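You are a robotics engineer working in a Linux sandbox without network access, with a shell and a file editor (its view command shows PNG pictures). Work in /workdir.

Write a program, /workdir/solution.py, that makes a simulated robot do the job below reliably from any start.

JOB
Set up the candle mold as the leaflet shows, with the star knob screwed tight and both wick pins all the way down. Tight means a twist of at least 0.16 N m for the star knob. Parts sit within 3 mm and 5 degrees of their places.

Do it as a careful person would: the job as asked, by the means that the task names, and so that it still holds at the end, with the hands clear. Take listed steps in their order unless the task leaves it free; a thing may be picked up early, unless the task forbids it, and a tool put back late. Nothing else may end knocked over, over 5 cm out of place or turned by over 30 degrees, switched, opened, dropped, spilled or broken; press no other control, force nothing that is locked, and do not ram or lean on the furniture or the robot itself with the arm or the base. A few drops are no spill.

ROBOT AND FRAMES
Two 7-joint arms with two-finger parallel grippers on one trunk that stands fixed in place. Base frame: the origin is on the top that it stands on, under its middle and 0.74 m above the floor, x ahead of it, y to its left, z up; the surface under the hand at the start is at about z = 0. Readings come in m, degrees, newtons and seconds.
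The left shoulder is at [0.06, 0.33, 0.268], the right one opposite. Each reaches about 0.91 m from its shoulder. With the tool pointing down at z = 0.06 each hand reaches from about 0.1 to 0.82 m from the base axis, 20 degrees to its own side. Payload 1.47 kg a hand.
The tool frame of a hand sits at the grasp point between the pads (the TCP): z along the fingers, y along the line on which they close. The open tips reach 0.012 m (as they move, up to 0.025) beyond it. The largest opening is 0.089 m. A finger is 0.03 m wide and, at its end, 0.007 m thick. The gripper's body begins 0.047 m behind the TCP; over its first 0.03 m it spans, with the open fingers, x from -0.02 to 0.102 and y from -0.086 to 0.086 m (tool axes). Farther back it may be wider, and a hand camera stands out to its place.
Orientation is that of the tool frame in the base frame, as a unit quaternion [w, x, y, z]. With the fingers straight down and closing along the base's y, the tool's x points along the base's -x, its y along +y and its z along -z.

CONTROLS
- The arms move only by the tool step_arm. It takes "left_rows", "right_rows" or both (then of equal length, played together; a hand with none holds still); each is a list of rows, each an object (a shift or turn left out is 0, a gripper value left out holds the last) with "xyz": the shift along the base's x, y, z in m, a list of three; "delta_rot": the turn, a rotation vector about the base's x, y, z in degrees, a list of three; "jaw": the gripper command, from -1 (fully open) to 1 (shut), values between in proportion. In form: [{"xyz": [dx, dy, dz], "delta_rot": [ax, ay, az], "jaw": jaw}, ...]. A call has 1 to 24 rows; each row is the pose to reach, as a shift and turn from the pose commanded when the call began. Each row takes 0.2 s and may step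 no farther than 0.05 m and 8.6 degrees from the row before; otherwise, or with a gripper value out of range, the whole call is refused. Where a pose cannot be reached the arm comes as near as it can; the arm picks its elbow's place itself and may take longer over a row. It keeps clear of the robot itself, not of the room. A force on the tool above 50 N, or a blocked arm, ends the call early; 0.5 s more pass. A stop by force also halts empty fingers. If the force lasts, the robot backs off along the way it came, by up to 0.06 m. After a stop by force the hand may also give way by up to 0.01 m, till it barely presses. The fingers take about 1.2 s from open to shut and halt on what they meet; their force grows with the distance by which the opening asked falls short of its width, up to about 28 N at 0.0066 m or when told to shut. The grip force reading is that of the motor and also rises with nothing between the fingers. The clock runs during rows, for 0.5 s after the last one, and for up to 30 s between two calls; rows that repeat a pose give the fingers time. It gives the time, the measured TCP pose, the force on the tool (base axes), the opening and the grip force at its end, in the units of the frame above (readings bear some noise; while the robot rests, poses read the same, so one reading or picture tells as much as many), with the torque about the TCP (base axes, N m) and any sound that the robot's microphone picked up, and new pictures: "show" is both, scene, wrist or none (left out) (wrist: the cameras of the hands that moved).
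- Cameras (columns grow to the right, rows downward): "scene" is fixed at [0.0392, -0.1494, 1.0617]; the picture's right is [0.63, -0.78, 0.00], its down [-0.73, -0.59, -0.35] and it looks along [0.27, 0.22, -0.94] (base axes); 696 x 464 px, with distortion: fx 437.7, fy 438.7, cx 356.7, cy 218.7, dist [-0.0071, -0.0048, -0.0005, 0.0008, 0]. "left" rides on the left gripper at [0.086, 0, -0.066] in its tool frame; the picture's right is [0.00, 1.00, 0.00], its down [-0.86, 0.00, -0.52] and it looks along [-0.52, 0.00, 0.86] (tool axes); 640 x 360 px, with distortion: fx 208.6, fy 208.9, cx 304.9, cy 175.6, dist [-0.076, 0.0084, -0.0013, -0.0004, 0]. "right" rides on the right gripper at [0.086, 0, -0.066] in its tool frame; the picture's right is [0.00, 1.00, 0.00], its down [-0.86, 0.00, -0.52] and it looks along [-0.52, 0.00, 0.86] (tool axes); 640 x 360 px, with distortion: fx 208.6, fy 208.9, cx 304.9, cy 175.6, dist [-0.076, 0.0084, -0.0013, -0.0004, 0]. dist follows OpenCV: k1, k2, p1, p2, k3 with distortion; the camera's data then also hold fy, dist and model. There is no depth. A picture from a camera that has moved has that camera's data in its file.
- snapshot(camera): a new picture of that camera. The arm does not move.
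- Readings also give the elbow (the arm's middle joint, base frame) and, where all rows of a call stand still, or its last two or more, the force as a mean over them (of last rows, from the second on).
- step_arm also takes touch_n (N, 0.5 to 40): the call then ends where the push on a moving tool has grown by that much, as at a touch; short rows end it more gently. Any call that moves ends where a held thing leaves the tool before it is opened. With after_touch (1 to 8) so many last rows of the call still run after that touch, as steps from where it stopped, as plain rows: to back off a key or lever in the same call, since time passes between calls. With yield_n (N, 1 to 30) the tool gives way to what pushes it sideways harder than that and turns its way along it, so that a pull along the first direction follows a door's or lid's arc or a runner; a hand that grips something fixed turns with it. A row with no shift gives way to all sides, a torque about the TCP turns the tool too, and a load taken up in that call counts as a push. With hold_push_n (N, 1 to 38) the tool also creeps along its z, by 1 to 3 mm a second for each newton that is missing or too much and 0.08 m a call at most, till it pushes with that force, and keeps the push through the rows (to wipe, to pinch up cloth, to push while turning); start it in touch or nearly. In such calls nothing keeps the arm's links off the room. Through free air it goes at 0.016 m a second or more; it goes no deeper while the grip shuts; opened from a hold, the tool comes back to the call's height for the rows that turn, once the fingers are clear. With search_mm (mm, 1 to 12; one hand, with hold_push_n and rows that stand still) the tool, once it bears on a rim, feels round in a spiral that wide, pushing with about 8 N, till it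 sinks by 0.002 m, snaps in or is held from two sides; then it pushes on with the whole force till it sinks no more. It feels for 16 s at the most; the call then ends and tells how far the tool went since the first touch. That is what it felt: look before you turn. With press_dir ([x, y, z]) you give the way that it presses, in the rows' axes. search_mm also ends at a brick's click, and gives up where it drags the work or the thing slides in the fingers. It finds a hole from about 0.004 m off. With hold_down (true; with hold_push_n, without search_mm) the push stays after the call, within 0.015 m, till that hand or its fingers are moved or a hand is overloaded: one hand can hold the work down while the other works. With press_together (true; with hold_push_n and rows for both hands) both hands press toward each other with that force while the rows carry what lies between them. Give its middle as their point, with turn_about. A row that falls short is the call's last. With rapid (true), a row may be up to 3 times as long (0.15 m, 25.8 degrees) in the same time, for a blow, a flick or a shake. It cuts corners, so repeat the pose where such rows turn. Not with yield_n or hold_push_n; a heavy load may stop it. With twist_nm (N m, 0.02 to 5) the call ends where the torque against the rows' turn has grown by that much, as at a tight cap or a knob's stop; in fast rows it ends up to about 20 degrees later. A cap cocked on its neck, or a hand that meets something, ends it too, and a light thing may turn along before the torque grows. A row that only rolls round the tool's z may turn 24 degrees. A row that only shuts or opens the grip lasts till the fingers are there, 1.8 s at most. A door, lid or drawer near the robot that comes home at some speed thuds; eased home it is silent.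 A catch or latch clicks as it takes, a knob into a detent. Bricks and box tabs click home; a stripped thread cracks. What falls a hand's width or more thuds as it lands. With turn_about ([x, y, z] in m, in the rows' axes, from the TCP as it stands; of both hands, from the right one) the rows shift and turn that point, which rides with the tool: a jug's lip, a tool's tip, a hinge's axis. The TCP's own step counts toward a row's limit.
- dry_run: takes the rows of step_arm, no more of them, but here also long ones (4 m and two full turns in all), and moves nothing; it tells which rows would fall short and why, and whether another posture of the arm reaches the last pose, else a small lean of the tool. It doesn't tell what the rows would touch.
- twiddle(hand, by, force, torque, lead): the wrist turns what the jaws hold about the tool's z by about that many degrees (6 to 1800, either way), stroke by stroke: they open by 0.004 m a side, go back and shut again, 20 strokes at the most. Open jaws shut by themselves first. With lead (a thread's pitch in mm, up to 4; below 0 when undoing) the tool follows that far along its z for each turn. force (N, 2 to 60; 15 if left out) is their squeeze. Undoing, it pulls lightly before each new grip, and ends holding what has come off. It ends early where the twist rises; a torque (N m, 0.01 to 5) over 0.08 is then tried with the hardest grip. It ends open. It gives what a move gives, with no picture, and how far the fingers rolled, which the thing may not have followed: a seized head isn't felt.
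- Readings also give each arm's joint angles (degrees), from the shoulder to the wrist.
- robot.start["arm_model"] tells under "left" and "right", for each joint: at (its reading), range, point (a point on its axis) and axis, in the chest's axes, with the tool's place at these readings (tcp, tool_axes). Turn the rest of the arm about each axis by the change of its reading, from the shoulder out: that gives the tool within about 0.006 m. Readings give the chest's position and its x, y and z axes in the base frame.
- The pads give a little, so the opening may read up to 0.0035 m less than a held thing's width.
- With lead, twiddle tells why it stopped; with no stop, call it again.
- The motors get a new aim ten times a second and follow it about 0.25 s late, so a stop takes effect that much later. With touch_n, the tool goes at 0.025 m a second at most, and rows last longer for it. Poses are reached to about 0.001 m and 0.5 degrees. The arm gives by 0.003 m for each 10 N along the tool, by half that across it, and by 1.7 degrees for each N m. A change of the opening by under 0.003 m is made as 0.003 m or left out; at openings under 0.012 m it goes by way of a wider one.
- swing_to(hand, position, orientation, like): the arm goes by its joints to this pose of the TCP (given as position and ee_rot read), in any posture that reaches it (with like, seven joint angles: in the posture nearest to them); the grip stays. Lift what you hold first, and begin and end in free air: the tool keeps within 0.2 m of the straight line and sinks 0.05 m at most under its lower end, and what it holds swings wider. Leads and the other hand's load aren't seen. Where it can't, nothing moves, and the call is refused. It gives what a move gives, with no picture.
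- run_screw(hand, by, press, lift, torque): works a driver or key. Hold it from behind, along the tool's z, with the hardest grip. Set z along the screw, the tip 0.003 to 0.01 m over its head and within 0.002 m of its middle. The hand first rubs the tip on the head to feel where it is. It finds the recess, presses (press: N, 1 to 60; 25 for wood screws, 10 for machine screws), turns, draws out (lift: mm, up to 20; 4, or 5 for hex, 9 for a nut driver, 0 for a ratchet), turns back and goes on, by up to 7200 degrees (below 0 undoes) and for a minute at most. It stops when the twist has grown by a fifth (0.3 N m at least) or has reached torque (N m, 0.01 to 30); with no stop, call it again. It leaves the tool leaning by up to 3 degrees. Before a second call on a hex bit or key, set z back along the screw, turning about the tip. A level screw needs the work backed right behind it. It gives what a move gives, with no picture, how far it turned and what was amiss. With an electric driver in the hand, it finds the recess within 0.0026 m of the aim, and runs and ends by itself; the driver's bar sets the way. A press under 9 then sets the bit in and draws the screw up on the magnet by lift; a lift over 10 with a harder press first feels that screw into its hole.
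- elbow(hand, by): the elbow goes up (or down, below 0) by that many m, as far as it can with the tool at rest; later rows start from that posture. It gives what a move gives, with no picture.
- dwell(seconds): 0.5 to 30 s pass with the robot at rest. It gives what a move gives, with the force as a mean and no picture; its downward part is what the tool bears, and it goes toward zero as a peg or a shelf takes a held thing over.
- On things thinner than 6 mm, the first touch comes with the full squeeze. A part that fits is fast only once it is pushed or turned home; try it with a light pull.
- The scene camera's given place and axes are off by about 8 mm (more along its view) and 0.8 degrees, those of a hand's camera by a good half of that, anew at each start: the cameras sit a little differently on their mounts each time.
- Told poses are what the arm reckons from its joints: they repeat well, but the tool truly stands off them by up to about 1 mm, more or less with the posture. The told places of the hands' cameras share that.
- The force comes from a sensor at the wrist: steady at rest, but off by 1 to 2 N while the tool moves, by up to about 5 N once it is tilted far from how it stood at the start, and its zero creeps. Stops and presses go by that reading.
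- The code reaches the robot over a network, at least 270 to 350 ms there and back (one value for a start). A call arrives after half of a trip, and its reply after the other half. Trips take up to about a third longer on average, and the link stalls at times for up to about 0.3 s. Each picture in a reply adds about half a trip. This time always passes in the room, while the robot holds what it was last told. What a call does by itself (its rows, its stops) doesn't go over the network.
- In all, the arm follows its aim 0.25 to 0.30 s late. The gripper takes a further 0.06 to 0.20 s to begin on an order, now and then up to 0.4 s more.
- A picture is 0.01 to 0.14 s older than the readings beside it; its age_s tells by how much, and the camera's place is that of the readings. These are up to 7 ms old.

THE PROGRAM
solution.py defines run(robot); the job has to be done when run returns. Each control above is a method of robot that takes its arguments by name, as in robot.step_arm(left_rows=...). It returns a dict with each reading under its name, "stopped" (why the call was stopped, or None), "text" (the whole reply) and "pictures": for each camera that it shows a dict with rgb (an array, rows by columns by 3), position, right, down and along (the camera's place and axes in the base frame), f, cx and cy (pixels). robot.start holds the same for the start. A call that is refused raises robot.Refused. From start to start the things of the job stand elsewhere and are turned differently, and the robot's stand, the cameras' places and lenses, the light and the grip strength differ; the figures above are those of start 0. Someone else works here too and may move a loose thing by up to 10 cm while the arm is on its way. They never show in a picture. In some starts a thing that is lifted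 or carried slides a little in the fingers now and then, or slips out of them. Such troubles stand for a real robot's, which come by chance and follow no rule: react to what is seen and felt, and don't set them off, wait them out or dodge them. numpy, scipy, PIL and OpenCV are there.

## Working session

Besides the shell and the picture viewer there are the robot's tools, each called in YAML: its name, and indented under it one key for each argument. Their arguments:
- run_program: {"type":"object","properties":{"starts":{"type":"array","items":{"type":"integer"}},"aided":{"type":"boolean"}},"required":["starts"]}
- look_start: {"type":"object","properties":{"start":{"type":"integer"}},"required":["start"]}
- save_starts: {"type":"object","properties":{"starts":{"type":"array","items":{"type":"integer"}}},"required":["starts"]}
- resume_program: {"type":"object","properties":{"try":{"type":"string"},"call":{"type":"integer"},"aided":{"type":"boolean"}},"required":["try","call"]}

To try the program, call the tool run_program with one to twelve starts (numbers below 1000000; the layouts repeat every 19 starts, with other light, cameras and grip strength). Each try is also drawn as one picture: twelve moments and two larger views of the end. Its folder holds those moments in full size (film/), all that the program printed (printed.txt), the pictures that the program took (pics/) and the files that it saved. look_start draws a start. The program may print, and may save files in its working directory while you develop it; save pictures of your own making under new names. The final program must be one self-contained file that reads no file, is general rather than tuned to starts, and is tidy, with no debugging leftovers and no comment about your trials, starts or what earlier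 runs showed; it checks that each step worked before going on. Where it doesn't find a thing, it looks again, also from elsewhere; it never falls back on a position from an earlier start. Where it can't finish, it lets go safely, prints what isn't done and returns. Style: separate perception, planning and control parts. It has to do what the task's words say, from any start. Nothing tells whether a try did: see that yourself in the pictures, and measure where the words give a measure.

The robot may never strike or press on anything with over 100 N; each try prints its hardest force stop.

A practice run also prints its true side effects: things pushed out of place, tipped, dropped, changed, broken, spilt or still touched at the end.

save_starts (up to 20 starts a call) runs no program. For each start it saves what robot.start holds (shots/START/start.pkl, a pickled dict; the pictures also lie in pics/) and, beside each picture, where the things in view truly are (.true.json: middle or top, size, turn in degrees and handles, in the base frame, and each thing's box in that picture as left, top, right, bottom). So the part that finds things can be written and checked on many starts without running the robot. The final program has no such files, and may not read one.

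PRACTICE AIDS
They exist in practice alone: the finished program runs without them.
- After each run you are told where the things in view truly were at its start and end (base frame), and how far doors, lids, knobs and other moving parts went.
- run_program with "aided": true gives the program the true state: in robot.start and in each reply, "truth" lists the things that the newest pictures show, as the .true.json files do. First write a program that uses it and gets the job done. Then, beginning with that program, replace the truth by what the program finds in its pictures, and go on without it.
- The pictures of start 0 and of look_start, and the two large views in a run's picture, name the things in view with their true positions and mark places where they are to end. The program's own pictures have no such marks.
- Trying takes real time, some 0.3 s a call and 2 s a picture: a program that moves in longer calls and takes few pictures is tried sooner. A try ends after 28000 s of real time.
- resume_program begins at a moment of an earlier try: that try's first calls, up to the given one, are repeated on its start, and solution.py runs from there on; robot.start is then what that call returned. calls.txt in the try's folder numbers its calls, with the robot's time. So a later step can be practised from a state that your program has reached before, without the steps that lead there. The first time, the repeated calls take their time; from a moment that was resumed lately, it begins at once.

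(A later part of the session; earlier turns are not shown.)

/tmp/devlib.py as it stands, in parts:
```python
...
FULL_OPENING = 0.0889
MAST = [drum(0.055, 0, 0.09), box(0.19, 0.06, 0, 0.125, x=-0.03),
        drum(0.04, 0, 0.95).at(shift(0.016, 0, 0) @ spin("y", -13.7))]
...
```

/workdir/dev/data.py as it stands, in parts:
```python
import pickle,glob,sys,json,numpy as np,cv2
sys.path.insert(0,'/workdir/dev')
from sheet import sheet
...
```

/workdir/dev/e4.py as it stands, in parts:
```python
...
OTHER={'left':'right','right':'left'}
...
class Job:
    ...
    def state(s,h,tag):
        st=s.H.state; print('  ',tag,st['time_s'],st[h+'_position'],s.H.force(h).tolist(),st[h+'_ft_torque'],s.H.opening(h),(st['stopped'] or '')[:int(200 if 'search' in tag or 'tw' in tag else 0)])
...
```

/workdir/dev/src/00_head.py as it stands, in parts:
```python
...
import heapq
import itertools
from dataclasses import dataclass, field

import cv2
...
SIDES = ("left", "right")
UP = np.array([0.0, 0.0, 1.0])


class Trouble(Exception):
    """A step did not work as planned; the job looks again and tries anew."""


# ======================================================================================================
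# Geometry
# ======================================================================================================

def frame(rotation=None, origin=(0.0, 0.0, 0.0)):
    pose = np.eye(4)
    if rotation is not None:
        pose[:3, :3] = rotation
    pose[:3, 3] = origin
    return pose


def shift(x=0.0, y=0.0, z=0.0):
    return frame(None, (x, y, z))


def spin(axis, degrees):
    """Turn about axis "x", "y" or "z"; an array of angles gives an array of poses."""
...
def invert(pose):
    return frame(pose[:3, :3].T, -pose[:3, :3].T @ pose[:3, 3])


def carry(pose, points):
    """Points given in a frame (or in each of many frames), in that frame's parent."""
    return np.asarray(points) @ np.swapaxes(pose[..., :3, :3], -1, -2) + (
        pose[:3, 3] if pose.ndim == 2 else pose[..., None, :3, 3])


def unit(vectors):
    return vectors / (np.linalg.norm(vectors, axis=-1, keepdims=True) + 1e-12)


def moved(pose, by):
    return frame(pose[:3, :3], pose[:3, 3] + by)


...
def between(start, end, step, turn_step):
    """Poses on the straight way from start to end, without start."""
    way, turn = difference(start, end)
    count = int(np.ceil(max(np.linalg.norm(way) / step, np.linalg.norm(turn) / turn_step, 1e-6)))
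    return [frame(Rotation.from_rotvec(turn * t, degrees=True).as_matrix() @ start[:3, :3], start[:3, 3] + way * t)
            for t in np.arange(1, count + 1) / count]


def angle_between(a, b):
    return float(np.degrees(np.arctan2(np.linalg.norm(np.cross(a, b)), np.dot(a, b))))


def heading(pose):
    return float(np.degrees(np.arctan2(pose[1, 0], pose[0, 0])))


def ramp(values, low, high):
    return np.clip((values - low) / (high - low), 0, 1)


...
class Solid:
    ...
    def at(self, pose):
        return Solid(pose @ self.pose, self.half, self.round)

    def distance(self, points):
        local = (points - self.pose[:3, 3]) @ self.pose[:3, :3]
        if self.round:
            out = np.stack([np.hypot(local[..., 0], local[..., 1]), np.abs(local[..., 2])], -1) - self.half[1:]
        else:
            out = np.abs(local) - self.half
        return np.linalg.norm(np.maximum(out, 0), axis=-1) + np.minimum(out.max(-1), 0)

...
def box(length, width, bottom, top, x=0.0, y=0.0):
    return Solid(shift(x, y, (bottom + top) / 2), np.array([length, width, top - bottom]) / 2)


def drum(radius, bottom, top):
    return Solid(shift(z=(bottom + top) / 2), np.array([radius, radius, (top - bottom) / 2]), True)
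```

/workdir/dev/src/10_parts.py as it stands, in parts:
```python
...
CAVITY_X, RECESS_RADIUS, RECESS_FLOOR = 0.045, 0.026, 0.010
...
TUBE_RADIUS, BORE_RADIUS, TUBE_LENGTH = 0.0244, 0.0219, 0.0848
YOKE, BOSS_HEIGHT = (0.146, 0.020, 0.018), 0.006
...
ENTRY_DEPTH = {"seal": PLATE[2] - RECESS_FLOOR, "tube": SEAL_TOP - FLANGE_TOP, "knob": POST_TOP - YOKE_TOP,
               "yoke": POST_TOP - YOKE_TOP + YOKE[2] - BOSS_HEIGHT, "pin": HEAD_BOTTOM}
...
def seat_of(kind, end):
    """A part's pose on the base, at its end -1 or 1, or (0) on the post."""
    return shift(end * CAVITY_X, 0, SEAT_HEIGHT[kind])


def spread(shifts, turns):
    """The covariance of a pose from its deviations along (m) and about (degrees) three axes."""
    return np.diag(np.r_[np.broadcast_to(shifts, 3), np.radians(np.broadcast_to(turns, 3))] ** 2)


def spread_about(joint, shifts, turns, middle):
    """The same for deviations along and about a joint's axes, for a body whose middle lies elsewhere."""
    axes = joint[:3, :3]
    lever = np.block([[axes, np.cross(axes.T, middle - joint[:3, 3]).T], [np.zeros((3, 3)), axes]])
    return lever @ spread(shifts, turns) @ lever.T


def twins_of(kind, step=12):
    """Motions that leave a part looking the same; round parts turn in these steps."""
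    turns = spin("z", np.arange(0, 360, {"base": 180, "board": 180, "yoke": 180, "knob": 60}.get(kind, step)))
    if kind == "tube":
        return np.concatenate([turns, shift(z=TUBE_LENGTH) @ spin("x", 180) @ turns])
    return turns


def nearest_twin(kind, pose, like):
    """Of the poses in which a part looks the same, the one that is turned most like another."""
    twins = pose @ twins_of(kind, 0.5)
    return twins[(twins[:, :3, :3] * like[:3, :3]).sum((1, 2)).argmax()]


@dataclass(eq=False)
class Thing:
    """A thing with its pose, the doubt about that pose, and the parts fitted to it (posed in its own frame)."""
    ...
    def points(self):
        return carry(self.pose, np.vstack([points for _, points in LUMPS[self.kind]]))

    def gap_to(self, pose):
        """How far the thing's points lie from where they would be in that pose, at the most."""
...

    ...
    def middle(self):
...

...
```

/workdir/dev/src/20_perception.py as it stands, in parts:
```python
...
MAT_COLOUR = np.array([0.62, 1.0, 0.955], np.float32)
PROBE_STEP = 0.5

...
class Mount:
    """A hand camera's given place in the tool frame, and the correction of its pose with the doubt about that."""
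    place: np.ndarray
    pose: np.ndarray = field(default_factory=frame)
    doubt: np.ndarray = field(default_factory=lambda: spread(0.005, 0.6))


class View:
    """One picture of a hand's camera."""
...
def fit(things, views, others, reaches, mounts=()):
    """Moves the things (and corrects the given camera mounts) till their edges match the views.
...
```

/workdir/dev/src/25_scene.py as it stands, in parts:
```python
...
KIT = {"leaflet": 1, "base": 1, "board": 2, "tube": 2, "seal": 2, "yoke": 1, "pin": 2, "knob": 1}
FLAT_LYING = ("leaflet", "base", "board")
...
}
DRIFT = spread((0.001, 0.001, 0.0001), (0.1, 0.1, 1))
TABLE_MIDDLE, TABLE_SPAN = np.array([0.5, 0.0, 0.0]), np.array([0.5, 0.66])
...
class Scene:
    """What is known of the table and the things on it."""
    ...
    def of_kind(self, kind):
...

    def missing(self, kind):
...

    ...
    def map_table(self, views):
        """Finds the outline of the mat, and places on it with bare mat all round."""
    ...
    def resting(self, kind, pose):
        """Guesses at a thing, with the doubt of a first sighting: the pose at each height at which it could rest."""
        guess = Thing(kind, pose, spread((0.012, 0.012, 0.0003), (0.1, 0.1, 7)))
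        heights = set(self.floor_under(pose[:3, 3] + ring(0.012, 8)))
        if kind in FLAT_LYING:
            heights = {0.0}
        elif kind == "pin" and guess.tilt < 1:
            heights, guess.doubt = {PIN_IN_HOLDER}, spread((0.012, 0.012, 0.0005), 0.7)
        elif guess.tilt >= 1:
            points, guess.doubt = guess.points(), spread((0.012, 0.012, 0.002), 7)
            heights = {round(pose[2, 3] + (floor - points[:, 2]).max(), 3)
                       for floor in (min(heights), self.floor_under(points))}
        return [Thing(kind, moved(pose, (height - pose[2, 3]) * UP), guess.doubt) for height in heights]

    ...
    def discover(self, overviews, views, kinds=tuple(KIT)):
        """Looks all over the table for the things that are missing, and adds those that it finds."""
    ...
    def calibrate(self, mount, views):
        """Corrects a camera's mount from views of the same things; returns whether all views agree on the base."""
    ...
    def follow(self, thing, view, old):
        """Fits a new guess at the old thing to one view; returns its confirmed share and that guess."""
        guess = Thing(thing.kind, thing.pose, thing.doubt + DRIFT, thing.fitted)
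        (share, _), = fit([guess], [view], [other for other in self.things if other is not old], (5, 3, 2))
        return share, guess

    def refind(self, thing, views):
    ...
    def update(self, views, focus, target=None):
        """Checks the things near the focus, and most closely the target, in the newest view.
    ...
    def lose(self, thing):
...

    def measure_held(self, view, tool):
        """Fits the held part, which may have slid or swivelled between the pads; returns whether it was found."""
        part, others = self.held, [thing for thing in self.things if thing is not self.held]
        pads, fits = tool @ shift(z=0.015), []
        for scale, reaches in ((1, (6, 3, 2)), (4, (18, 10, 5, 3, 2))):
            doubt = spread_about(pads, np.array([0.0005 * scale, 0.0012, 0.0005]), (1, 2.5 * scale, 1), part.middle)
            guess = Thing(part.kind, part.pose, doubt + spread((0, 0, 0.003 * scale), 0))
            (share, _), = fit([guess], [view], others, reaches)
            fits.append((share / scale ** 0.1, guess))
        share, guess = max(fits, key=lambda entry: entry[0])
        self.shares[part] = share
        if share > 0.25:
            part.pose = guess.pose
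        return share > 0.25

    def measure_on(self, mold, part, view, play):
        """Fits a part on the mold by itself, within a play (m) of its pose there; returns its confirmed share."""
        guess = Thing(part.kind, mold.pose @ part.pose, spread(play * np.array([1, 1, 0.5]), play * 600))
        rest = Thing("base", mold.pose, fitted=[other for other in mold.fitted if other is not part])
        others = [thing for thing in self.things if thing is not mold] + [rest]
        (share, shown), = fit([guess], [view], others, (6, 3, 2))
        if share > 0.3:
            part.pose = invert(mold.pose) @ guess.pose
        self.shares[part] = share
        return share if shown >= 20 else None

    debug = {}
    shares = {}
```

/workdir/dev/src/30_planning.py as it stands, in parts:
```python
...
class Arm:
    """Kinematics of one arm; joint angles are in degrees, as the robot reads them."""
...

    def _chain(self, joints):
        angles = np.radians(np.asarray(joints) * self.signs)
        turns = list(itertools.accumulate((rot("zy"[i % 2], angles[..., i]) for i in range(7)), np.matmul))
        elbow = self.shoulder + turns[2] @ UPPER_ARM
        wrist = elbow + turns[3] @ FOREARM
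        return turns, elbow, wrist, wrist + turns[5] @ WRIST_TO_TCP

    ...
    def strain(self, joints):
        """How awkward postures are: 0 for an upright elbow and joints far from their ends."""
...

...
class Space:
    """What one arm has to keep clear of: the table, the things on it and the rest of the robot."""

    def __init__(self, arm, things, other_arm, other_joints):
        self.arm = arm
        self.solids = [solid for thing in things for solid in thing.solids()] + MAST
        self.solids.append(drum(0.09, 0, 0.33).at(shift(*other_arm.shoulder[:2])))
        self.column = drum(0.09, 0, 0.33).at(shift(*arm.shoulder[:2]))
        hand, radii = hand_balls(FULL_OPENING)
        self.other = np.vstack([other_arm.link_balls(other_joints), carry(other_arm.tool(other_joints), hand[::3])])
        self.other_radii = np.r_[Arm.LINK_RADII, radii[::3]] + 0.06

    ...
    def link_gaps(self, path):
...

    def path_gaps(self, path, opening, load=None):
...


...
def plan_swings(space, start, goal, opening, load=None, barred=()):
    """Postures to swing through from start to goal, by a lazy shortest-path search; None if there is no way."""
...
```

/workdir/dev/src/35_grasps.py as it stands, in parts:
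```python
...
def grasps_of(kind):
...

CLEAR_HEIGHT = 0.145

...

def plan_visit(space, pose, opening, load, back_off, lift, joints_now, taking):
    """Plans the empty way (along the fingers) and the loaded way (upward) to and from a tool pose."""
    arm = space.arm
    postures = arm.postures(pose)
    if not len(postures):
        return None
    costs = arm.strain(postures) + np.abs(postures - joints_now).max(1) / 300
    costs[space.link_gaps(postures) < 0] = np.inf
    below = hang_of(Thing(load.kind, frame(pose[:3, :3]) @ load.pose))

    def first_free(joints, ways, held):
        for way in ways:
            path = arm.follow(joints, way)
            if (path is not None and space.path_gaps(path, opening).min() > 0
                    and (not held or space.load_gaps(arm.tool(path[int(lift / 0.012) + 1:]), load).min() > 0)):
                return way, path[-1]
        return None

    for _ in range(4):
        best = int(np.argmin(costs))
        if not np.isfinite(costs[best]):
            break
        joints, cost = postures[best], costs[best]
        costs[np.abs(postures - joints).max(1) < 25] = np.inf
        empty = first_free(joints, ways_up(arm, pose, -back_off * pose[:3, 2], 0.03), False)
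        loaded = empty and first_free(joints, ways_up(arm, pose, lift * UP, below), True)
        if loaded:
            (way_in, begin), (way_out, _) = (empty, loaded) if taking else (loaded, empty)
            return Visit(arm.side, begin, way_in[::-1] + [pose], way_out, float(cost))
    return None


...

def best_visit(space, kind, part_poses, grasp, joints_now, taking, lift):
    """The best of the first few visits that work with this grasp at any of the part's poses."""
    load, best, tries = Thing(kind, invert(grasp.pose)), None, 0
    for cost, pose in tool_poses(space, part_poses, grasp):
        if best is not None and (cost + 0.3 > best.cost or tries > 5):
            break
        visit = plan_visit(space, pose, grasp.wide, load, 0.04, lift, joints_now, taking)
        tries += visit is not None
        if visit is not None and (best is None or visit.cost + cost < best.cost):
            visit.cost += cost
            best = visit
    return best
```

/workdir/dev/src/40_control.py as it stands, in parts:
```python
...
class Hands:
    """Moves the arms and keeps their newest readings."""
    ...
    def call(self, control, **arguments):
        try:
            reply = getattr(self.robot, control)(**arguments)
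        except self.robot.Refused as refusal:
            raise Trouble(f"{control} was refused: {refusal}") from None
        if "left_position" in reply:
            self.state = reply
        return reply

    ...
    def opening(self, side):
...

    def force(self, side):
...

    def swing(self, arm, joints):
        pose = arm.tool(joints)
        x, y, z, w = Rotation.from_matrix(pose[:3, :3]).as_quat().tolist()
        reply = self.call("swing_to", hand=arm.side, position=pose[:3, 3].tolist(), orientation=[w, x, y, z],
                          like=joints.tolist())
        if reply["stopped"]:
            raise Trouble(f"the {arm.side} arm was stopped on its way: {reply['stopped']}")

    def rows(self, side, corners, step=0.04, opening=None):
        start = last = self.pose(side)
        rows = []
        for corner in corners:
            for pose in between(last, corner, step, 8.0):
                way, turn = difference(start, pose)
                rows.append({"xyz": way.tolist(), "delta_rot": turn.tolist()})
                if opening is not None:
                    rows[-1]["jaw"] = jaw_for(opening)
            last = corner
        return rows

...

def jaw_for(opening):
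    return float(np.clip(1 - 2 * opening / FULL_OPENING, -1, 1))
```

View /tmp/a.png

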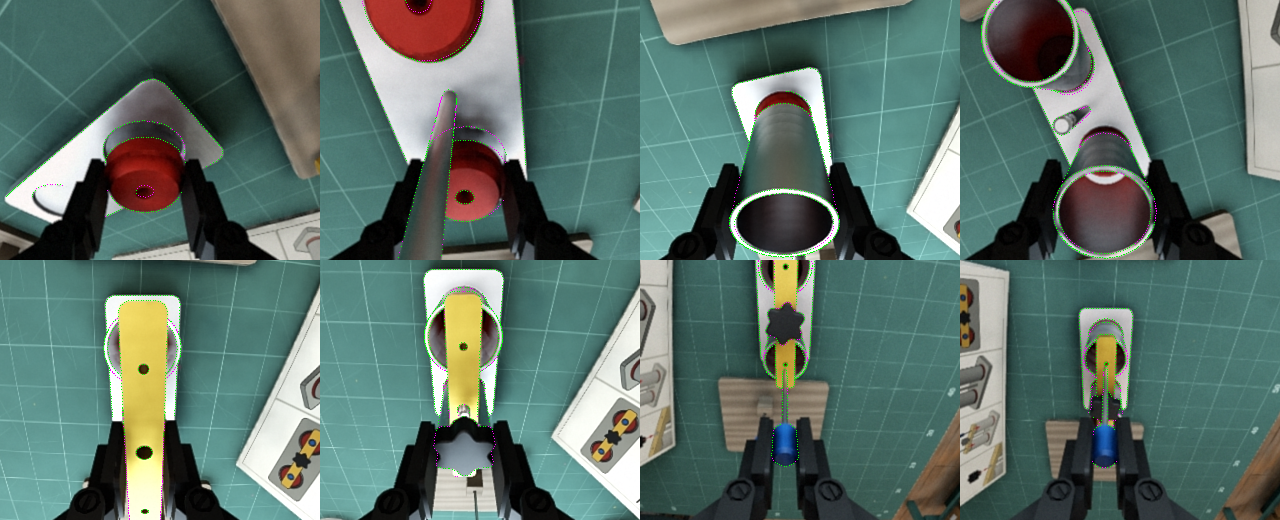

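```bash
cd /workdir/dev; df -h /workdir | tail -1; python3 - <<'E'
s=open('src/00_head.py').read()
s=s.replace('''class Trouble(Exception):
    """A step did not work as planned; the job looks again and tries anew."""
''','''class Trouble(Exception):
    """A step did not work as planned; the job looks again and tries anew."""


class Moved(Trouble):
    """A thing is not where the plan had it."""
''')
s=s.replace('UP = np.array','OTHER = {"left": "right", "right": "left"}\nOUTWARD = {"left": 1, "right": -1}\nUP = np.array',1)
open('src/00_head.py','w').write(s)

s=open('src/25_scene.py').read()
a=s.index('    def measure_held(self'); b=s.index('    debug = {}')
s=s[:a]+'''    def measure_held(self, view, tool):
        """Fits the held part; it is taken to have slid or swivelled between the pads only where that fits better."""
        part, others = self.held, [thing for thing in self.things if thing is not self.held]
        pads, fits = tool @ shift(z=0.015), []
        for slide, swivel, reaches, odds in ((0.0002, 0.2, (4, 2), 1.0), (0.003, 0.4, (8, 4, 2), 0.9),
                                             (0.003, 4.0, (8, 4, 2), 0.8), (0.012, 12.0, (18, 10, 5, 3, 2), 0.7)):
            doubt = spread_about(pads, (slide / 12, 0.001, 0), (0.4, swivel, 0.4), part.middle)
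            guess = Thing(part.kind, part.pose, doubt + spread((0.0001, 0.0001, slide), 0))
            (share, _), = fit([guess], [view], others, reaches)
            fits.append((odds * share, guess))
        self.fits = [round(merit, 2) for merit, _ in fits]
        merit, guess = max(fits, key=lambda entry: entry[0])
        if merit > 0.2:
            part.pose = guess.pose
        return merit > 0.2

    def measure_on(self, mold, part, view, play):
        """Fits a part on the mold by itself, within a play (m); returns its confirmed share and its pose."""
        guess = Thing(part.kind, mold.pose @ part.pose, spread(play * np.array([1, 1, 0.3]), play * 600))
        rest = Thing("base", mold.pose, fitted=[other for other in mold.fitted if other is not part])
        others = [thing for thing in self.things if thing is not mold] + [rest]
        (share, shown), = fit([guess], [view], others, (6, 3, 2))
        return share * ramp(shown, 0, 20), guess.pose

'''+s[b:]
s=s.replace('''        guess = Thing(thing.kind, thing.pose, thing.doubt + DRIFT, thing.fitted)
''','''        guess = Thing(thing.kind, thing.pose, thing.doubt + DRIFT, thing.fitted)
        if thing.kind in FLAT_LYING:
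            guess.pose, guess.doubt = shift(*thing.pose[:2, 3]) @ spin("z", heading(thing.pose)), 9 * DRIFT
''')
s=s.replace("DRIFT = spread((0.001, 0.001, 0.0001), (0.1, 0.1, 1))","DRIFT = spread((0.001, 0.001, 0.0001), (0.03, 0.03, 1))")
s=s.replace("spread((0.012, 0.012, 0.0005), 0.7)","spread((0.012, 0.012, 0.0003), 0.3)")
open('src/25_scene.py','w').write(s)

s=open('src/30_planning.py').read()
s=s.replace('''    def __init__(self, arm, things, other_arm, other_joints):
        self.arm = arm
        self.solids = [solid for thing in things for solid in thing.solids()] + MAST
        self.solids.append(drum(0.09, 0, 0.33).at(shift(*other_arm.shoulder[:2])))
        self.column = drum(0.09, 0, 0.33).at(shift(*arm.shoulder[:2]))
''','''    def __init__(self, arm, solids, other_arm, other_joints):
        self.arm = arm
        self.solids = solids + MAST + [other_arm.column(0.09)]
        self.column = arm.column(0.09)
''')
s=s.replace('''    def _chain(self, joints):''','''    def column(self, radius):
        """The fixed part of the arm, under its shoulder."""
        return drum(radius, 0, 0.33).at(shift(*self.shoulder[:2]))

    def room_to_roll(self, joints):
        """How far the last joint can still turn the tool clockwise about its z."""
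        last = np.asarray(joints)[..., 6]
        return self.high[6] - last if self.signs[6] > 0 else last - self.low[6]

    def _chain(self, joints):''')
open('src/30_planning.py','w').write(s)

s=open('src/35_grasps.py').read()
s=s.replace("def plan_visit(space, pose, opening, load, back_off, lift, joints_now, taking):","def plan_visit(space, pose, opening, load, lift, joints_now, taking, roll):")
s=s.replace("costs[space.link_gaps(postures) < 0] = np.inf","costs[(space.link_gaps(postures) < 0) | (arm.room_to_roll(postures) < roll)] = np.inf")
s=s.replace("-back_off * pose[:3, 2]","-BACK_OFF * pose[:3, 2]").replace("CLEAR_HEIGHT = 0.145","CLEAR_HEIGHT, BACK_OFF = 0.145, 0.04")
s=s.replace("joints_now, taking, lift):","joints_now, taking, lift, roll=0.0):").replace("plan_visit(space, pose, grasp.wide, load, 0.04, lift, joints_now, taking)","plan_visit(space, pose, grasp.wide, load, lift, joints_now, taking, roll)")
open('src/35_grasps.py','w').write(s)
E
cat > src/38_planner.py <<'E'


THREAD_START = 150.0


def downward(x, y, z, yaw, pitch=0.0):
    return shift(x, y, z) @ spin("z", yaw) @ spin("x", 180) @ spin("y", pitch)


def overview_poses(side):
    sign = OUTWARD[side]
    return [downward(0.32, 0.2 * sign, 0.38, 0, 15), downward(0.5, 0, 0.38, -90 * sign, 15)]


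def search_poses(side):
    sign = OUTWARD[side]
    return overview_poses(side) + [downward(0.4, 0.3 * sign, 0.38, 90 * sign, 15), downward(0.55, 0.1 * sign, 0.38, 0, 15),
                                   downward(0.4, 0.1 * sign, 0.38, 160 * sign, 10)]


@dataclass
class Goal:
    """Where a part is to be put: into its seat on the mold, or down on the mat to be taken anew."""
    pose: np.ndarray
    on_mold: bool


@dataclass
class Transfer:
    cost: float
    part: Thing
    grasp: Grasp
    take: Visit
    goal: Goal


class Planner:
    """Chooses arms, grasps and ways for the scene as it is known."""

    def __init__(self, arms, scene, joints_of):
        self.arms, self.scene, self.joints_of = arms, scene, joints_of
        self.unseen = []
        self.setbacks = Counter()
        self.rest = {}
        for side, arm in arms.items():
            postures = arm.postures(downward(0.2, 0.6 * OUTWARD[side], 0.40, 60 * OUTWARD[side]))
            self.rest[side] = postures[arm.strain(postures).argmin()]

    def space(self, side, without=None, other_joints=None):
        """What an arm has to avoid, with the other arm at rest unless its joints are given."""
        solids = [solid for thing in self.scene.things if thing not in (without, self.scene.held)
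                  for solid in thing.solids()]
        return Space(self.arms[side], solids + self.unseen, self.arms[OTHER[side]],
                     self.rest[OTHER[side]] if other_joints is None else other_joints)

    def posture(self, side, pose):
        """The easiest free posture for a tool pose, or None."""
        postures = self.arms[side].postures(pose)
        if len(postures):
            postures = postures[self.space(side).path_gaps(postures, FULL_OPENING) > 0.005]
        return postures[self.arms[side].strain(postures).argmin()] if len(postures) else None

    def round_views(self, side, middle):
        """Postures that look at a point on the table from three sides."""
        away = middle - self.arms[side].shoulder
        for turn in np.degrees(np.arctan2(away[1], away[0])) + np.array([-100, 0, 100]):
            postures = (self.posture(side, downward(*middle[:2], height, turn) @ shift(-0.03)) for height in (0.2, 0.27))
            yield from itertools.islice((joints for joints in postures if joints is not None), 1)

    def put(self, side, part, grasp, goal, joints):
        """The visit that puts a held part at its goal, or None. The knob has to sit in line with the wrist."""
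        screwing = goal.on_mold and part.kind == "knob"
        if screwing and angle_between(grasp.pose[:3, 2], -UP) > 4:
            return None
        lift = 0.01 + ENTRY_DEPTH[part.kind] * goal.on_mold
        poses = moved(goal.pose, 0.003 * UP) @ twins_of(part.kind, any_turn=not goal.on_mold or screwing)
        return best_visit(self.space(side, part), part.kind, poses, grasp, joints, False, lift, THREAD_START * screwing)

    def transfer(self, part, goal, without=None):
        """The cheapest way of taking a part such that it can be put at the goal, or None."""
        on_mold = any(np.linalg.norm((part.middle - mold.middle)[:2]) < 0.08 for mold in self.scene.of_kind("base"))
        lift = ENTRY_DEPTH[part.kind] + 0.01 if on_mold else 0.05 if part.kind == "pin" else 0.02
        options = [(grasp.cost + self.setbacks[part.kind, side, grasp.pitch], side, grasp)
                   for grasp in grasps_of(part.kind) for side in SIDES
                   if not (goal.on_mold and part.kind == "knob" and grasp.pitch)]
        best = None
        for cost, side, grasp in sorted(options, key=lambda option: option[0]):
            if best and cost + 0.5 > best.cost:
                break
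            take = best_visit(self.space(side, without or part), part.kind, part.pose @ twins_of(part.kind), grasp,
                              self.joints_of(side), True, lift)
            put = take and self.put(side, without or part, grasp, goal, take.joints)
            if put and (best is None or cost + take.cost + put.cost < best.cost):
                best = Transfer(cost + take.cost + put.cost, part, grasp, take, goal)
        return best

    def stopovers(self, part, near):
        """Goals on bare mat, well apart from everything and from each other, nearest to a point first."""
        spots = self.scene.bare_spots
        for solid in self.scene.solids(part):
            spots = spots[solid.distance(spots + 0.005 * UP) > 0.05 + np.ptp(part.points(), axis=0).max() / 2]
        while len(spots):
            spot = spots[np.linalg.norm(spots - near, axis=1).argmin()]
            spots = spots[np.linalg.norm(spots - spot, axis=1) > 0.07]
            yield Goal(shift(*spot), False)

    def fetch(self, parts, seat):
        """A transfer of one of the parts into the seat; failing that, to a place from which one is possible."""
        transfers = [transfer for transfer in (self.transfer(part, seat) for part in parts) if transfer]
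        if transfers:
            return min(transfers, key=lambda transfer: transfer.cost)
        for part in parts:
            for stop in itertools.islice(self.stopovers(part, (part.middle + 2 * seat.pose[:3, 3]) / 3), 8):
                onward = self.transfer(Thing(part.kind, stop.pose), seat, part)
                transfer = onward and onward.cost < 8 and self.transfer(part, stop)
                if transfer:
                    return transfer
        raise Trouble(f"no way was found to take the {parts[0].kind}")
E
python3 - <<'E'
import os; os.chdir('/workdir/dev')
s=open('src/10_parts.py').read()
s=s.replace('''def twins_of(kind, step=12):
    """Motions that leave a part looking the same; round parts turn in these steps."""
    turns = spin("z", np.arange(0, 360, {"base": 180, "board": 180, "yoke": 180, "knob": 60}.get(kind, step)))
''','''def twins_of(kind, step=12, any_turn=False):
    """Motions that leave a part looking the same; round parts, or on request all, turn in these steps."""
    periods = {} if any_turn else {"base": 180, "board": 90, "leaflet": 360, "yoke": 180, "knob": 60}
    turns = spin("z", np.arange(0, 360, periods.get(kind, step)))
''')
open('src/10_parts.py','w').write(s)
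s=open('src/00_head.py').read()
s=s.replace("import itertools\n","import itertools\nfrom collections import Counter\n")
open('src/00_head.py','w').write(s)
s=open('src/40_control.py').read()
a=s.index('    def rows(self'); b=s.index('def jaw_for')
s=s[:a]+'''    def step(self, side, rows, **options):
        """Plays rows with one hand; returns why it was stopped, or None."""
        return self.call("step_arm", **{side + "_rows": rows}, **options)["stopped"]

    def move(self, side, corners, step=0.04, opening=None, **options):
        """Goes along straight lines through the corners."""
        start = self.pose(side)
        for stretch in itertools.count():
            poses = [pose for a, b in zip([start] + corners, corners) for pose in between(a, b, step * 1.2 ** stretch, 8.0)]
            if len(poses) <= 24 or stretch > 12:
                break
        jaw = {} if opening is None else {"jaw": jaw_for(opening)}
        rows = [{"xyz": way.tolist(), "delta_rot": turn.tolist(), **jaw}
                for way, turn in (difference(start, pose) for pose in poses)]
        return self.step(side, rows, **options)

    def go(self, side, corners, **options):
        """The same through free air, where any stop or shortfall is trouble."""
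        stopped = self.move(side, corners, **options)
        way, turn = difference(self.pose(side), corners[-1])
        if stopped or np.linalg.norm(way) > 0.006 or np.linalg.norm(turn) > 4:
            raise Trouble(f"the {side} hand did not arrive: {stopped or 'it fell short'}")

    def settle(self, side, goal, point):
        """Goes to a pose and shifts the hand till a point that rides with it stands right."""
        self.go(side, [goal], step=0.015)
        for _ in range(2):
            error = (carry(goal, point) - carry(self.pose(side), point)) * (1, 1, 0)
            if np.linalg.norm(error) > 0.0004:
                self.step(side, [{"xyz": error.tolist()}])

    def sink(self, side, depth, pace):
        """Goes straight down, at this pace (m a row), till the hand touches something."""
        count = int(np.clip(np.ceil(depth / pace), 1, 24))
        return self.step(side, [{"xyz": [0, 0, -depth * (i + 1) / count]} for i in range(count)], touch_n=3)

    def press(self, side, newtons):
        self.step(side, [{}] * 3, hold_push_n=newtons, press_dir=[0, 0, -1])

    def roll(self, side, degrees, pace, **options):
        """Turns the hand about its fingers' line, clockwise as the hand sees it."""
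        count, axis = int(np.ceil(abs(degrees) / pace)), self.pose(side)[:3, 2]
        return self.step(side, [{"delta_rot": (axis * degrees * (i + 1) / count).tolist()} for i in range(count)],
                         **options)

    def grip(self, side, opening):
        self.step(side, [{"jaw": jaw_for(opening)}])
        return self.opening(side)


'''+s[b:]
s=s.replace('''    def swing(self, arm, joints):''','''    def twist(self, side):
        """The torque about the fingers' line that resists a clockwise turn."""
        return -float(np.dot(self.state[side + "_ft_torque"], self.pose(side)[:3, 2]))

    def height(self, side):
        return self.state[side + "_position"][2]

    def swing(self, arm, joints):''')
s=s.replace('''        except self.robot.Refused as refusal:
            raise Trouble(f"{control} was refused: {refusal}") from None''','''        except self.robot.Refused as refusal:
            raise Barred(f"{control} was refused: {refusal}") from None''')
open('src/40_control.py','w').write(s)
s=open('src/00_head.py').read()
s=s.replace('''class Moved(Trouble):''','''class Barred(Trouble):
    """The robot refused a call, and nothing moved."""


class Moved(Trouble):''')
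open('src/00_head.py','w').write(s)
E
cat > src/50_job.py <<'E'


# ======================================================================================================
# The job
# ======================================================================================================

STEPS = [("seal", -1), ("seal", 1), ("tube", -1), ("tube", 1), ("yoke", 0), ("knob", 0), ("pin", -1), ("pin", 1)]
TRIES_A_STEP = 10
PECKS = 0.0012 * np.array([(0, 0), (1, 0), (-1, 0), (0, 1), (0, -1), (2, 0), (-2, 0),
                           (1.2, 1.2), (-1.2, 1.2), (1.2, -1.2), (-1.2, -1.2), (3, 0), (-3, 0)])
THREAD_PITCH_MM, TIGHT_TWIST = 1.25, 0.22


@dataclass
class Hold:
    """A part in a hand: how it was taken, where it sits in the tool frame, and where it is to go."""
    side: str
    transfer: Transfer
    place: np.ndarray


class Job:
    def __init__(self, robot):
        self.hands = Hands(robot)
        self.arms = {side: Arm(side, robot.start) for side in SIDES}
        self.scene = Scene([arm.column(0.065) for arm in self.arms.values()])
        self.planner = Planner(self.arms, self.scene, self.hands.joints)
        self.mounts = {side: Mount(carry(invert(self.hands.pose(side)), robot.start["pictures"][side]["position"]))
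                       for side in SIDES}
        self.side = SIDES[0]
        self.hold = None
        self.way_back = []
        self.knob_tight = False

    # ---- Getting about and looking

    @property
    def mold(self):
        if not self.scene.of_kind("base"):
            raise Moved("the base is not where it was")
        return self.scene.of_kind("base")[0]

    def swing_to(self, side, goal):
        barred = []
        load = Thing(self.scene.held.kind, self.hold.place) if self.hold and self.hold.side == side else None
        while np.abs(self.hands.joints(side) - goal).max() > 2 and len(barred) < 5:
            space = self.planner.space(side, other_joints=self.hands.joints(OTHER[side]))
            path = plan_swings(space, self.hands.joints(side), goal, self.hands.opening(side), load, barred)
            if path is None:
                raise Trouble(f"no free way was found for the {side} arm")
            try:
                for joints in path:
                    leg = (self.hands.joints(side), joints)
                    self.hands.swing(self.arms[side], joints)
                return
            except Barred:
                barred.append(leg)
        if barred:
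            raise Trouble(f"the {side} arm cannot swing there")

    def park(self, side):
        if np.linalg.norm(self.hands.pose(side)[:3, 3] - self.arms[side].tool(self.planner.rest[side])[:3, 3]) > 0.02:
            self.swing_to(side, self.planner.rest[side])

    def travel(self, side, joints):
        self.park(OTHER[side])
        self.side = side
        self.swing_to(side, joints)

    def view(self, side):
        picture = self.hands.call("snapshot", camera=side)["pictures"][side]
        if self.hold:
            self.scene.held.pose = self.hands.pose(self.hold.side) @ self.hold.place
        return View(picture, self.mounts[side], self.hands.pose(side), self.hands.opening(side))

    def views_from(self, side, postures):
        """Takes a picture from each posture that the arm can get to."""
        for joints in postures:
            if joints is not None:
                try:
                    self.travel(side, joints)
                except Trouble as trouble:
                    print(f"A view is left out: {trouble}.")
                else:
                    yield self.view(side)

    def survey(self):
        """Finds the things from above, and learns how each camera sits by looking at the base from three sides."""
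        scene, planner = self.scene, self.planner
        scene.things, scene.calibrated = [], False
        planner.unseen = [box(0.8, 1.4, 0, 0.28, x=0.65)]
        rises = {side: max(0.38 - self.hands.height(side), 0) for side in SIDES}
        self.hands.call("step_arm", **{side + "_rows": [{"xyz": [0, 0, rises[side] * (i + 1) / 5]} for i in range(5)]
                                       for side in SIDES})
        overviews = [view for side in SIDES[::-1]
                     for view in self.views_from(side, [planner.posture(side, pose) for pose in overview_poses(side)])]
        scene.map_table(overviews)
        scene.discover(overviews, overviews, ("leaflet", "base", "board", "seal", "yoke"))
        if scene.missing("leaflet") or scene.missing("base"):
            raise Trouble("the leaflet or the base was not found")
        planner.unseen = [box(0.9, 1.4, 0, 0.135, x=0.6)]
        views = list(overviews)
        for side in SIDES:
            close = list(self.views_from(side, planner.round_views(side, self.mold.middle)))
            mount = self.mounts[side]
            mount.pose, mount.doubt = frame(), MOUNT_DOUBT
            if len(close) < 2 or not scene.calibrate(mount, [view for view in overviews if view.mount is mount] + close):
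                raise Moved("the views of the base do not agree")
            views += close
        scene.things, scene.calibrated, planner.unseen = [], True, []
        scene.discover(overviews, views)

    def search(self, needed):
        """Looks for whatever is missing, from one place after another, till the needed kinds are all found."""
        views = [self.view(self.side)]
        sides = (self.side, OTHER[self.side])
        more = (view for side in sides
                for view in self.views_from(side, [self.planner.posture(side, pose) for pose in search_poses(side)]))
        while views[-1] is not None:
            self.scene.discover(views[-2:], views, [kind for kind in KIT if self.scene.missing(kind)])
            if not any(self.scene.missing(kind) for kind in needed):
                return
            views.append(next(more, None))

    def look_at(self, target, earlier=()):
        """Measures the target, its neighbours and what the hand holds; ends the try if any has moved."""
        view = self.view(self.side)
        if self.hold:
            self.check_hold(view)
        if self.scene.update([*earlier, view], target.middle, target) > 0.007:
            raise Moved(f"things at the {target.kind} are not as they were")
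        return view

    # ---- Taking and letting go

    def check_hold(self, view):
        hold, tool = self.hold, self.hands.pose(self.hold.side)
        if self.slipped():
            raise Moved(f"the {self.scene.held.kind} slipped out")
        if not self.scene.measure_held(view, tool):
            print(f"The {self.scene.held.kind} does not show well in the hand.")
        hold.place = invert(tool) @ self.scene.held.pose

    def slipped(self):
        return self.hands.opening(self.hold.side) < 0.7 * self.hold.transfer.grasp.width

    def take(self, transfer):
        part, grasp, visit = transfer.part, transfer.grasp, transfer.take
        side, (above, near, at) = visit.side, visit.way_in
        planned = at @ invert(grasp.pose)
        self.travel(side, visit.joints)
        first = self.look_at(part)
        self.way_back = [above]
        self.hands.go(side, [near], opening=grasp.wide)
        self.look_at(part, [first])
        change = nearest_twin(part.kind, part.pose, planned) @ invert(planned)
        self.way_back = [change @ near, above]
        self.hands.go(side, [change @ near, change @ at], step=0.008, touch_n=5)
        tool = self.hands.pose(side)
        if not 0.8 * grasp.width < self.hands.grip(side, 0) < grasp.width + 0.005:
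            self.hands.grip(side, grasp.wide)
            raise Trouble(f"the fingers did not close on the {part.kind} as planned")
        self.hold, self.scene.held = Hold(side, transfer, invert(tool) @ change @ planned), part
        self.way_back = [moved(corner, (change @ at - at)[:3, 3]) for corner in visit.way_out]
        self.back_away()
        self.check_hold(self.view(side))

    def back_away(self):
        corners, self.way_back = self.way_back, []
        if corners:
            self.hands.move(self.side, corners)

    def let_go(self, visit):
        """Opens the fingers and draws them back; returns the part."""
        side, part = self.side, self.scene.held
        part.pose = self.hands.pose(side) @ self.hold.place
        self.hands.grip(side, self.hold.transfer.grasp.wide)
        self.hold = self.scene.held = None
        back = self.hands.pose(side) @ shift(z=-BACK_OFF)
        self.way_back = [visit.way_out[-1]]
        self.hands.move(side, [back], step=0.02)
        return part

    def plan_put(self, goal):
        hold = self.hold
        grasp = replace(hold.transfer.grasp, pose=invert(hold.place))
        return self.planner.put(hold.side, self.scene.held, grasp, goal, self.hands.joints(hold.side))

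    def set_down(self, goal=None):
        """Stands the held part on bare mat."""
        side, part = self.hold.side, self.scene.held
        goals = itertools.chain([goal] if goal else [], itertools.islice(self.planner.stopovers(part, part.middle), 12))
        visit = next(filter(None, map(self.plan_put, goals)), None)
        if visit is None:
            raise Trouble(f"no place was found to set the {part.kind} down")
        pose = visit.way_in[-1] @ self.hold.place
        self.travel(side, visit.joints)
        view = self.view(side)
        self.check_hold(view)
        if self.scene.update([view], pose[:3, 3]) > 0.007:
            raise Moved("things near the bare mat are not as they were")
        self.way_back = [visit.way_in[0]]
        self.hands.go(side, [moved(pose, 0.005 * UP) @ invert(self.hold.place)])
        self.hands.sink(side, 0.014, 0.001)
        self.let_go(visit)
        self.scene.update([self.view(side)], part.middle, part)
        self.back_away()

    # ---- Fitting

    def aim_for(self, step, like, view):
        """The pose of a part in its seat, turned about like another; a pin follows the yoke as it really lies."""
        kind, end = step
        seat = self.mold.pose @ seat_of(kind, end)
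        if kind == "pin":
            yoke = next(part for part in self.mold.fitted if part.kind == "yoke")
            share, pose = self.scene.measure_on(self.mold, yoke, view, 0.001)
            if share > 0.5:
                holes = carry(pose, [(-CAVITY_X, 0, YOKE[2]), (CAVITY_X, 0, YOKE[2])])
                seat[:2, 3] = holes[np.linalg.norm(holes - seat[:3, 3], axis=1).argmin(), :2]
        return nearest_twin(kind, seat, like, any_turn=kind == "knob")

    def lower(self, height):
        """Feels its way down toward a height of the hand; returns by how much it stays above that."""
        side = self.side
        for _ in range(4):
            start = self.hands.height(side)
            for goal, pace in ((start - 0.008, 0.001), (height + 0.008, 0.004), (height - 0.002, 0.001)):
                depth = self.hands.height(side) - goal
                if (start - height > 0.03 or goal < height) and depth > 0 and self.hands.sink(side, depth, pace):
                    break
            stop = self.hands.height(side)
            self.hands.press(side, 5)
            if self.hands.height(side) - height < 0.002 or stop - self.hands.height(side) < 0.001:
                break
        return self.hands.height(side) - height

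    def thread_takes(self):
        """Turns the knob onto the post under a light push, then tries it with a light pull."""
        side, hands = self.side, self.hands
        turn = min(float(self.arms[side].room_to_roll(hands.joints(side))), 200.0)
        hands.roll(side, turn, 12, hold_push_n=4, twist_nm=0.12)
        height = hands.height(side)
        for _ in range(8):
            hands.step(side, [{"xyz": [0, 0, 0.0008]}])
            if hands.force(side)[2] < -2.0:
                return True
            if hands.height(side) > height + 0.002:
                break
        hands.step(side, [{"xyz": [0, 0, 0.005]}])
        hands.roll(side, -turn, 20)
        return False

    def tighten(self, height):
        """Screws the knob down to where the hand is at this height, and checks the twist that it then takes."""
        side, hands = self.side, self.hands
        for _ in range(4):
            if hands.call("twiddle", hand=side, by=1800, lead=THREAD_PITCH_MM, torque=TIGHT_TWIST)["stopped"]:
                break
        for _ in range(3):
            if self.arms[side].room_to_roll(hands.joints(side)) < 30:
                hands.roll(side, -60, 20)
            idle = hands.twist(side)
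            hands.grip(side, 0)
            stopped = hands.roll(side, 24, 1, hold_push_n=8, twist_nm=TIGHT_TWIST)
            self.knob_tight = bool(stopped) and hands.twist(side) - idle > 0.18 and hands.height(side) - height < 0.003
            hands.grip(side, self.hold.transfer.grasp.wide)
            if self.knob_tight:
                return

    def insert(self, step, like):
        """Lowers the held part into its seat; where it lands on a rim, it tries again a little to the side."""
        side, kind, entry = self.side, step[0], ENTRY_DEPTH[step[0]]
        for peck in PECKS:
            seat = self.aim_for(step, like, self.look_at(self.mold))
            ahead = unit(self.hands.pose(side)[:3, 0] * (1, 1, 0))
            tool = moved(seat, peck[0] * ahead + peck[1] * np.cross(UP, ahead)) @ invert(self.hold.place)
            self.hands.settle(side, moved(tool, (entry + 0.003) * UP), lowest_point(kind, self.hold.place))
            self.way_back = [moved(tool, (entry + 0.012) * UP), self.way_back[-1]]
            if kind == "knob":
                self.lower(tool[2, 3] + entry)
                if self.thread_takes():
                    self.tighten(tool[2, 3])
                    return
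            elif self.lower(tool[2, 3]) < 0.003:
                return
            self.hands.move(side, [moved(tool, (entry + 0.006) * UP)], step=0.01)
        raise Trouble(f"the {kind} does not go in")

    def deliver(self, step):
        """Puts the held part into its seat and checks that it sits there; sets it down if it is held unsuitably."""
        side, kind, goal = self.hold.side, self.scene.held.kind, self.hold.transfer.goal
        seat = Goal(self.mold.pose @ seat_of(*step), True)
        visit = self.plan_put(seat) if kind == step[0] else None
        if visit is None:
            return self.set_down(None if goal.on_mold else goal)
        like = visit.way_in[-1] @ self.hold.place
        self.travel(side, visit.joints)
        seat = self.aim_for(step, like, self.look_at(self.mold))
        self.way_back = [visit.way_in[0]]
        self.hands.go(side, [moved(seat, (ENTRY_DEPTH[kind] + 0.01) * UP) @ invert(self.hold.place)])
        self.insert(step, like)
        part = self.let_go(visit)
        self.confirm(part, step)
        self.back_away()

    def confirm(self, part, step):
        """Counts a part as fitted if the camera finds it in its seat; otherwise it is a loose part again."""
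        mold, view = self.mold, self.view(self.side)
        seat = nearest_twin(part.kind, seat_of(*step), invert(mold.pose) @ part.pose, any_turn=part.kind == "knob")
        fitted = Thing(part.kind, seat)
        self.scene.things.remove(part)
        mold.fitted.append(fitted)
        self.scene.update([view], mold.middle, mold)
        share, pose = self.scene.measure_on(mold, fitted, view, 0.003)
        self.report(part.kind, share, invert(mold.pose @ seat) @ pose)
        if part.kind != "knob" and (share < 0.3 or fitted.gap_to(invert(mold.pose) @ pose) > 0.005):
            mold.fitted.remove(fitted)
            if share > 0.3:
                self.scene.things.append(Thing(part.kind, pose, 9 * DRIFT))
            raise Trouble(f"the {part.kind} does not sit in its place")

    def report(self, *what):
        pass

    # ---- The order of things

    def steps_left(self):
        fitted = [part for mold in self.scene.of_kind("base") for part in mold.fitted] or self.scene.last_fitted
        done = {(part.kind, round(part.pose[0, 3] / CAVITY_X)) for part in fitted}
        return [step for step in STEPS if step not in done]

    def work_on(self, step):
        if not self.scene.calibrated:
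            self.survey()
        if any(self.scene.missing(kind) for kind in KIT):
            self.search(("base", step[0]))
        if not self.hold:
            parts = self.scene.of_kind(step[0])
            if not parts:
                raise Trouble(f"no {step[0]} was found")
            transfer = self.planner.fetch(parts, Goal(self.mold.pose @ seat_of(*step), True))
            self.trying = (step[0], transfer.take.side, transfer.grasp.pitch)
            self.take(transfer)
        self.deliver(step)

    def recover(self):
        if self.hold and self.slipped():
            self.scene.lose(self.scene.held)
            self.hold = self.scene.held = None
        self.back_away()

    def assemble(self):
        tries = Counter()
        while self.steps_left() and tries[self.steps_left()[0]] < TRIES_A_STEP:
            step, self.trying = self.steps_left()[0], None
            tries[step] += 1
            try:
                self.work_on(step)
            except Trouble as trouble:
                print(f"At the {step[0]}: {trouble}.")
                self.planner.setbacks[self.trying] += 0 if isinstance(trouble, Moved) else 3
                self.recover()

    def finish(self):
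        """Sets down what is still held, takes the hands away and tells how the job stands."""
        for action in [self.set_down] * bool(self.hold) + [lambda: self.park(self.side)]:
            try:
                action()
            except Trouble as trouble:
                print(f"While clearing away: {trouble}.")
                self.recover()
        left = [f"a {kind} is not fitted" for kind, _ in self.steps_left()]
        left += ["the knob is not tight"] * (not self.knob_tight)
        print("Not done: " + ", ".join(left) + "." if left else "The mold is set up.")


def run(robot):
    job = Job(robot)
    job.assemble()
    job.finish()
E
python3 - <<'E'
import os; os.chdir('/workdir/dev')
s=open('src/00_head.py').read()
s=s.replace("from dataclasses import dataclass, field","from dataclasses import dataclass, field, replace")
open('src/00_head.py','w').write(s)
s=open('src/10_parts.py').read()
s=s.replace('''def nearest_twin(kind, pose, like):''','''def nearest_twin(kind, pose, like, any_turn=False):''').replace("twins_of(kind, 0.5)","twins_of(kind, 0.5, any_turn)")
s=s.replace('''@dataclass(eq=False)
class Thing:''','''def lowest_point(kind, place):
    """The middle of the end of a held part that goes into its seat, in the tool frame."""
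    ends = carry(place, [(0, 0, 0), (0, 0, TUBE_LENGTH * (kind == "tube"))])
    return ends[ends[:, 2].argmax()]


@dataclass(eq=False)
class Thing:''')
open('src/10_parts.py','w').write(s)
s=open('src/20_perception.py').read()
s=s.replace("PROBE_STEP = 0.5","MOUNT_DOUBT = spread(0.005, 0.6)\nPROBE_STEP = 0.5").replace("field(default_factory=lambda: spread(0.005, 0.6))","field(default_factory=MOUNT_DOUBT.copy)")
open('src/20_perception.py','w').write(s)
E
grep -n "Tube\|twins" src/35_grasps.py | head
```

```text
/dev/vda        252G  2.2G   80G   3% /
```

```bash
cd /workdir/dev; python3 - <<'E'
s=open('src/10_parts.py').read()
a=s.index('def lowest_point'); b=s.index('@dataclass(eq=False)\nclass Thing:')
s=s[:a]+s[b:]
open('src/10_parts.py','w').write(s)
s=open('src/50_job.py').read()
s=s.replace("lowest_point(kind, self.hold.place)","self.hold.place[:3, 3]").replace("        self.way_back = []\n        self.knob_tight","        self.way_back = []\n        self.trying = None\n        self.knob_tight")
open('src/50_job.py','w').write(s)
E
cat mock0.py; cat t4.py | head -30; ls /workdir/shots | tr '\n' ' '; python3 - <<'E'
import pickle
s=pickle.load(open('/workdir/shots/3/start.pkl','rb')); print(s.keys()); print({k:v for k,v in s['pictures']['left'].items() if k!='rgb'})
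import json; print([t for t in json.load(open('/workdir/shots/3/pics/000_scene.true.json')) if 'tube' in str(t)][:2] if 1 else '')
E
```

```text
import sys,pickle,json,time,glob
sys.path.insert(0,'/workdir')
import numpy as np, solution as S
from scipy.spatial.transform import Rotation
def all_truth(st):
    d={}
    for f in glob.glob(f'/workdir/shots/{st}/pics/*.true.json'):
        for x in json.load(open(f))['things']: d[(x['name'],tuple(x['centre']))]=x
    return list(d.values())
class Mock:
    class Refused(Exception): pass
    def __init__(s,st):
        s.start=pickle.load(open(f'/workdir/shots/{st}/start.pkl','rb')); s.truth=all_truth(st); s.start['truth']=s.truth
        s.arms={h:S.Arm(h,s.start) for h in S.SIDES}; s.q={h:np.array(s.start[h+'_joint angles']) for h in S.SIDES}; s.op={h:0.0889 for h in S.SIDES}
    def out(s):
        o=dict(s.start); o['stopped']=None
        for h in S.SIDES:
            T=s.arms[h].tool(s.q[h]); x,y,z,w=Rotation.from_matrix(T[:3,:3]).as_quat()
            o[h+'_position']=T[:3,3].round(4).tolist(); o[h+'_ee_rot']=[w,x,y,z]; o[h+'_joint angles']=s.q[h].round(1).tolist(); o[h+'_opening']=s.op[h]
        return o
    def snapshot(s,camera): return dict(pictures={camera:None},truth=s.truth)
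    def swing_to(s,hand,position,orientation,like): s.q[hand]=np.array(like); return s.out()
    def step_arm(s,**k):
        for h in S.SIDES:
            if h+'_rows' in k:
                T=s.arms[h].tool(s.q[h]); ps=[S.frame(Rotation.from_rotvec(r.get('delta_rot',[0,0,0]),degrees=True).as_matrix()@T[:3,:3],T[:3,3]+r.get('xyz',[0,0,0])) for r in k[h+'_rows']]
                path=s.arms[h].follow(s.q[h],ps); assert path is not None,(h,s.q[h])
                o='left' if h=='right' else 'right'
                g=S.Space(s.arms[h],[],s.arms[o],s.q[o]).path_gaps(path,s.op[h]).min()
                if g<0: print('   close to the robot',h,g)
                s.q[h]=path[-1]
        return s.out()
if __name__=='__main__':
    import os; os.chdir('/tmp'); S.run(Mock(int(sys.argv[1])))
from mock0 import *
import os; os.chdir('/tmp')
for st in map(int,sys.argv[1:]):
    t0=time.time(); J=S.Job(Mock(st)); print('== start',st)
    try: J.survey()
    except S.Trouble as e: print('survey',e)
    line=''
    for kind,end in S.STEPS:
        plans=[(J.plan(t,J.base.pose@S.seat_of(kind,end),S.ENTRY_DEPTH[kind]+0.01,[g for g in S.grasps_of(kind) if kind!='knob' or g.pitch==0]),t) for t in J.things if t.kind==kind and t not in J.placed]
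        ok=[p for p in plans if p[0]]
        if ok:
            (cost,h,g,take,put),t=min(ok,key=lambda p:p[0][0]); line+=f' {kind}:{h[0]}{g.pitch}({cost:.1f})'
        else: t=plans[0][1]; line+=f' {kind}:NONE'
        t.pose=J.base.pose@S.seat_of(kind,end); J.placed.append(t)
    print(line,round(time.time()-t0,1))
0 1 10 11 13 14 15 16 17 18 19 2 20 21 22 23 24 25 26 27 28 29 3 30 32 33 34 35 36 37 38 4 5 6 7 8 9 dict_keys(['stopped', 'text', 'time_s', 'left_position', 'left_ee_rot', 'left_contact_force', 'left_ft_torque', 'left_opening', 'left_grasp_force', 'left_joint angles', 'left_elbow', 'right_position', 'right_ee_rot', 'right_contact_force', 'right_ft_torque', 'right_opening', 'right_grasp_force', 'right_joint angles', 'right_elbow', 'chest position', 'chest axes', 'pictures', 'arm_model'])
{'position': array([0.2891, 0.11  , 0.3866]), 'right': array([-0.0016,  1.    ,  0.001 ]), 'down': array([8.568e-01, 8.000e-04, 5.157e-01]), 'along': array([ 0.5157,  0.0017, -0.8568]), 'f': 208.6, 'cx': 304.9, 'cy': 175.6, 'fy': 208.9, 'dist': array([-0.076 ,  0.0084, -0.0013, -0.0004,  0.    ]), 'model': 'radial', 'age_s': 0.023}
[]
```

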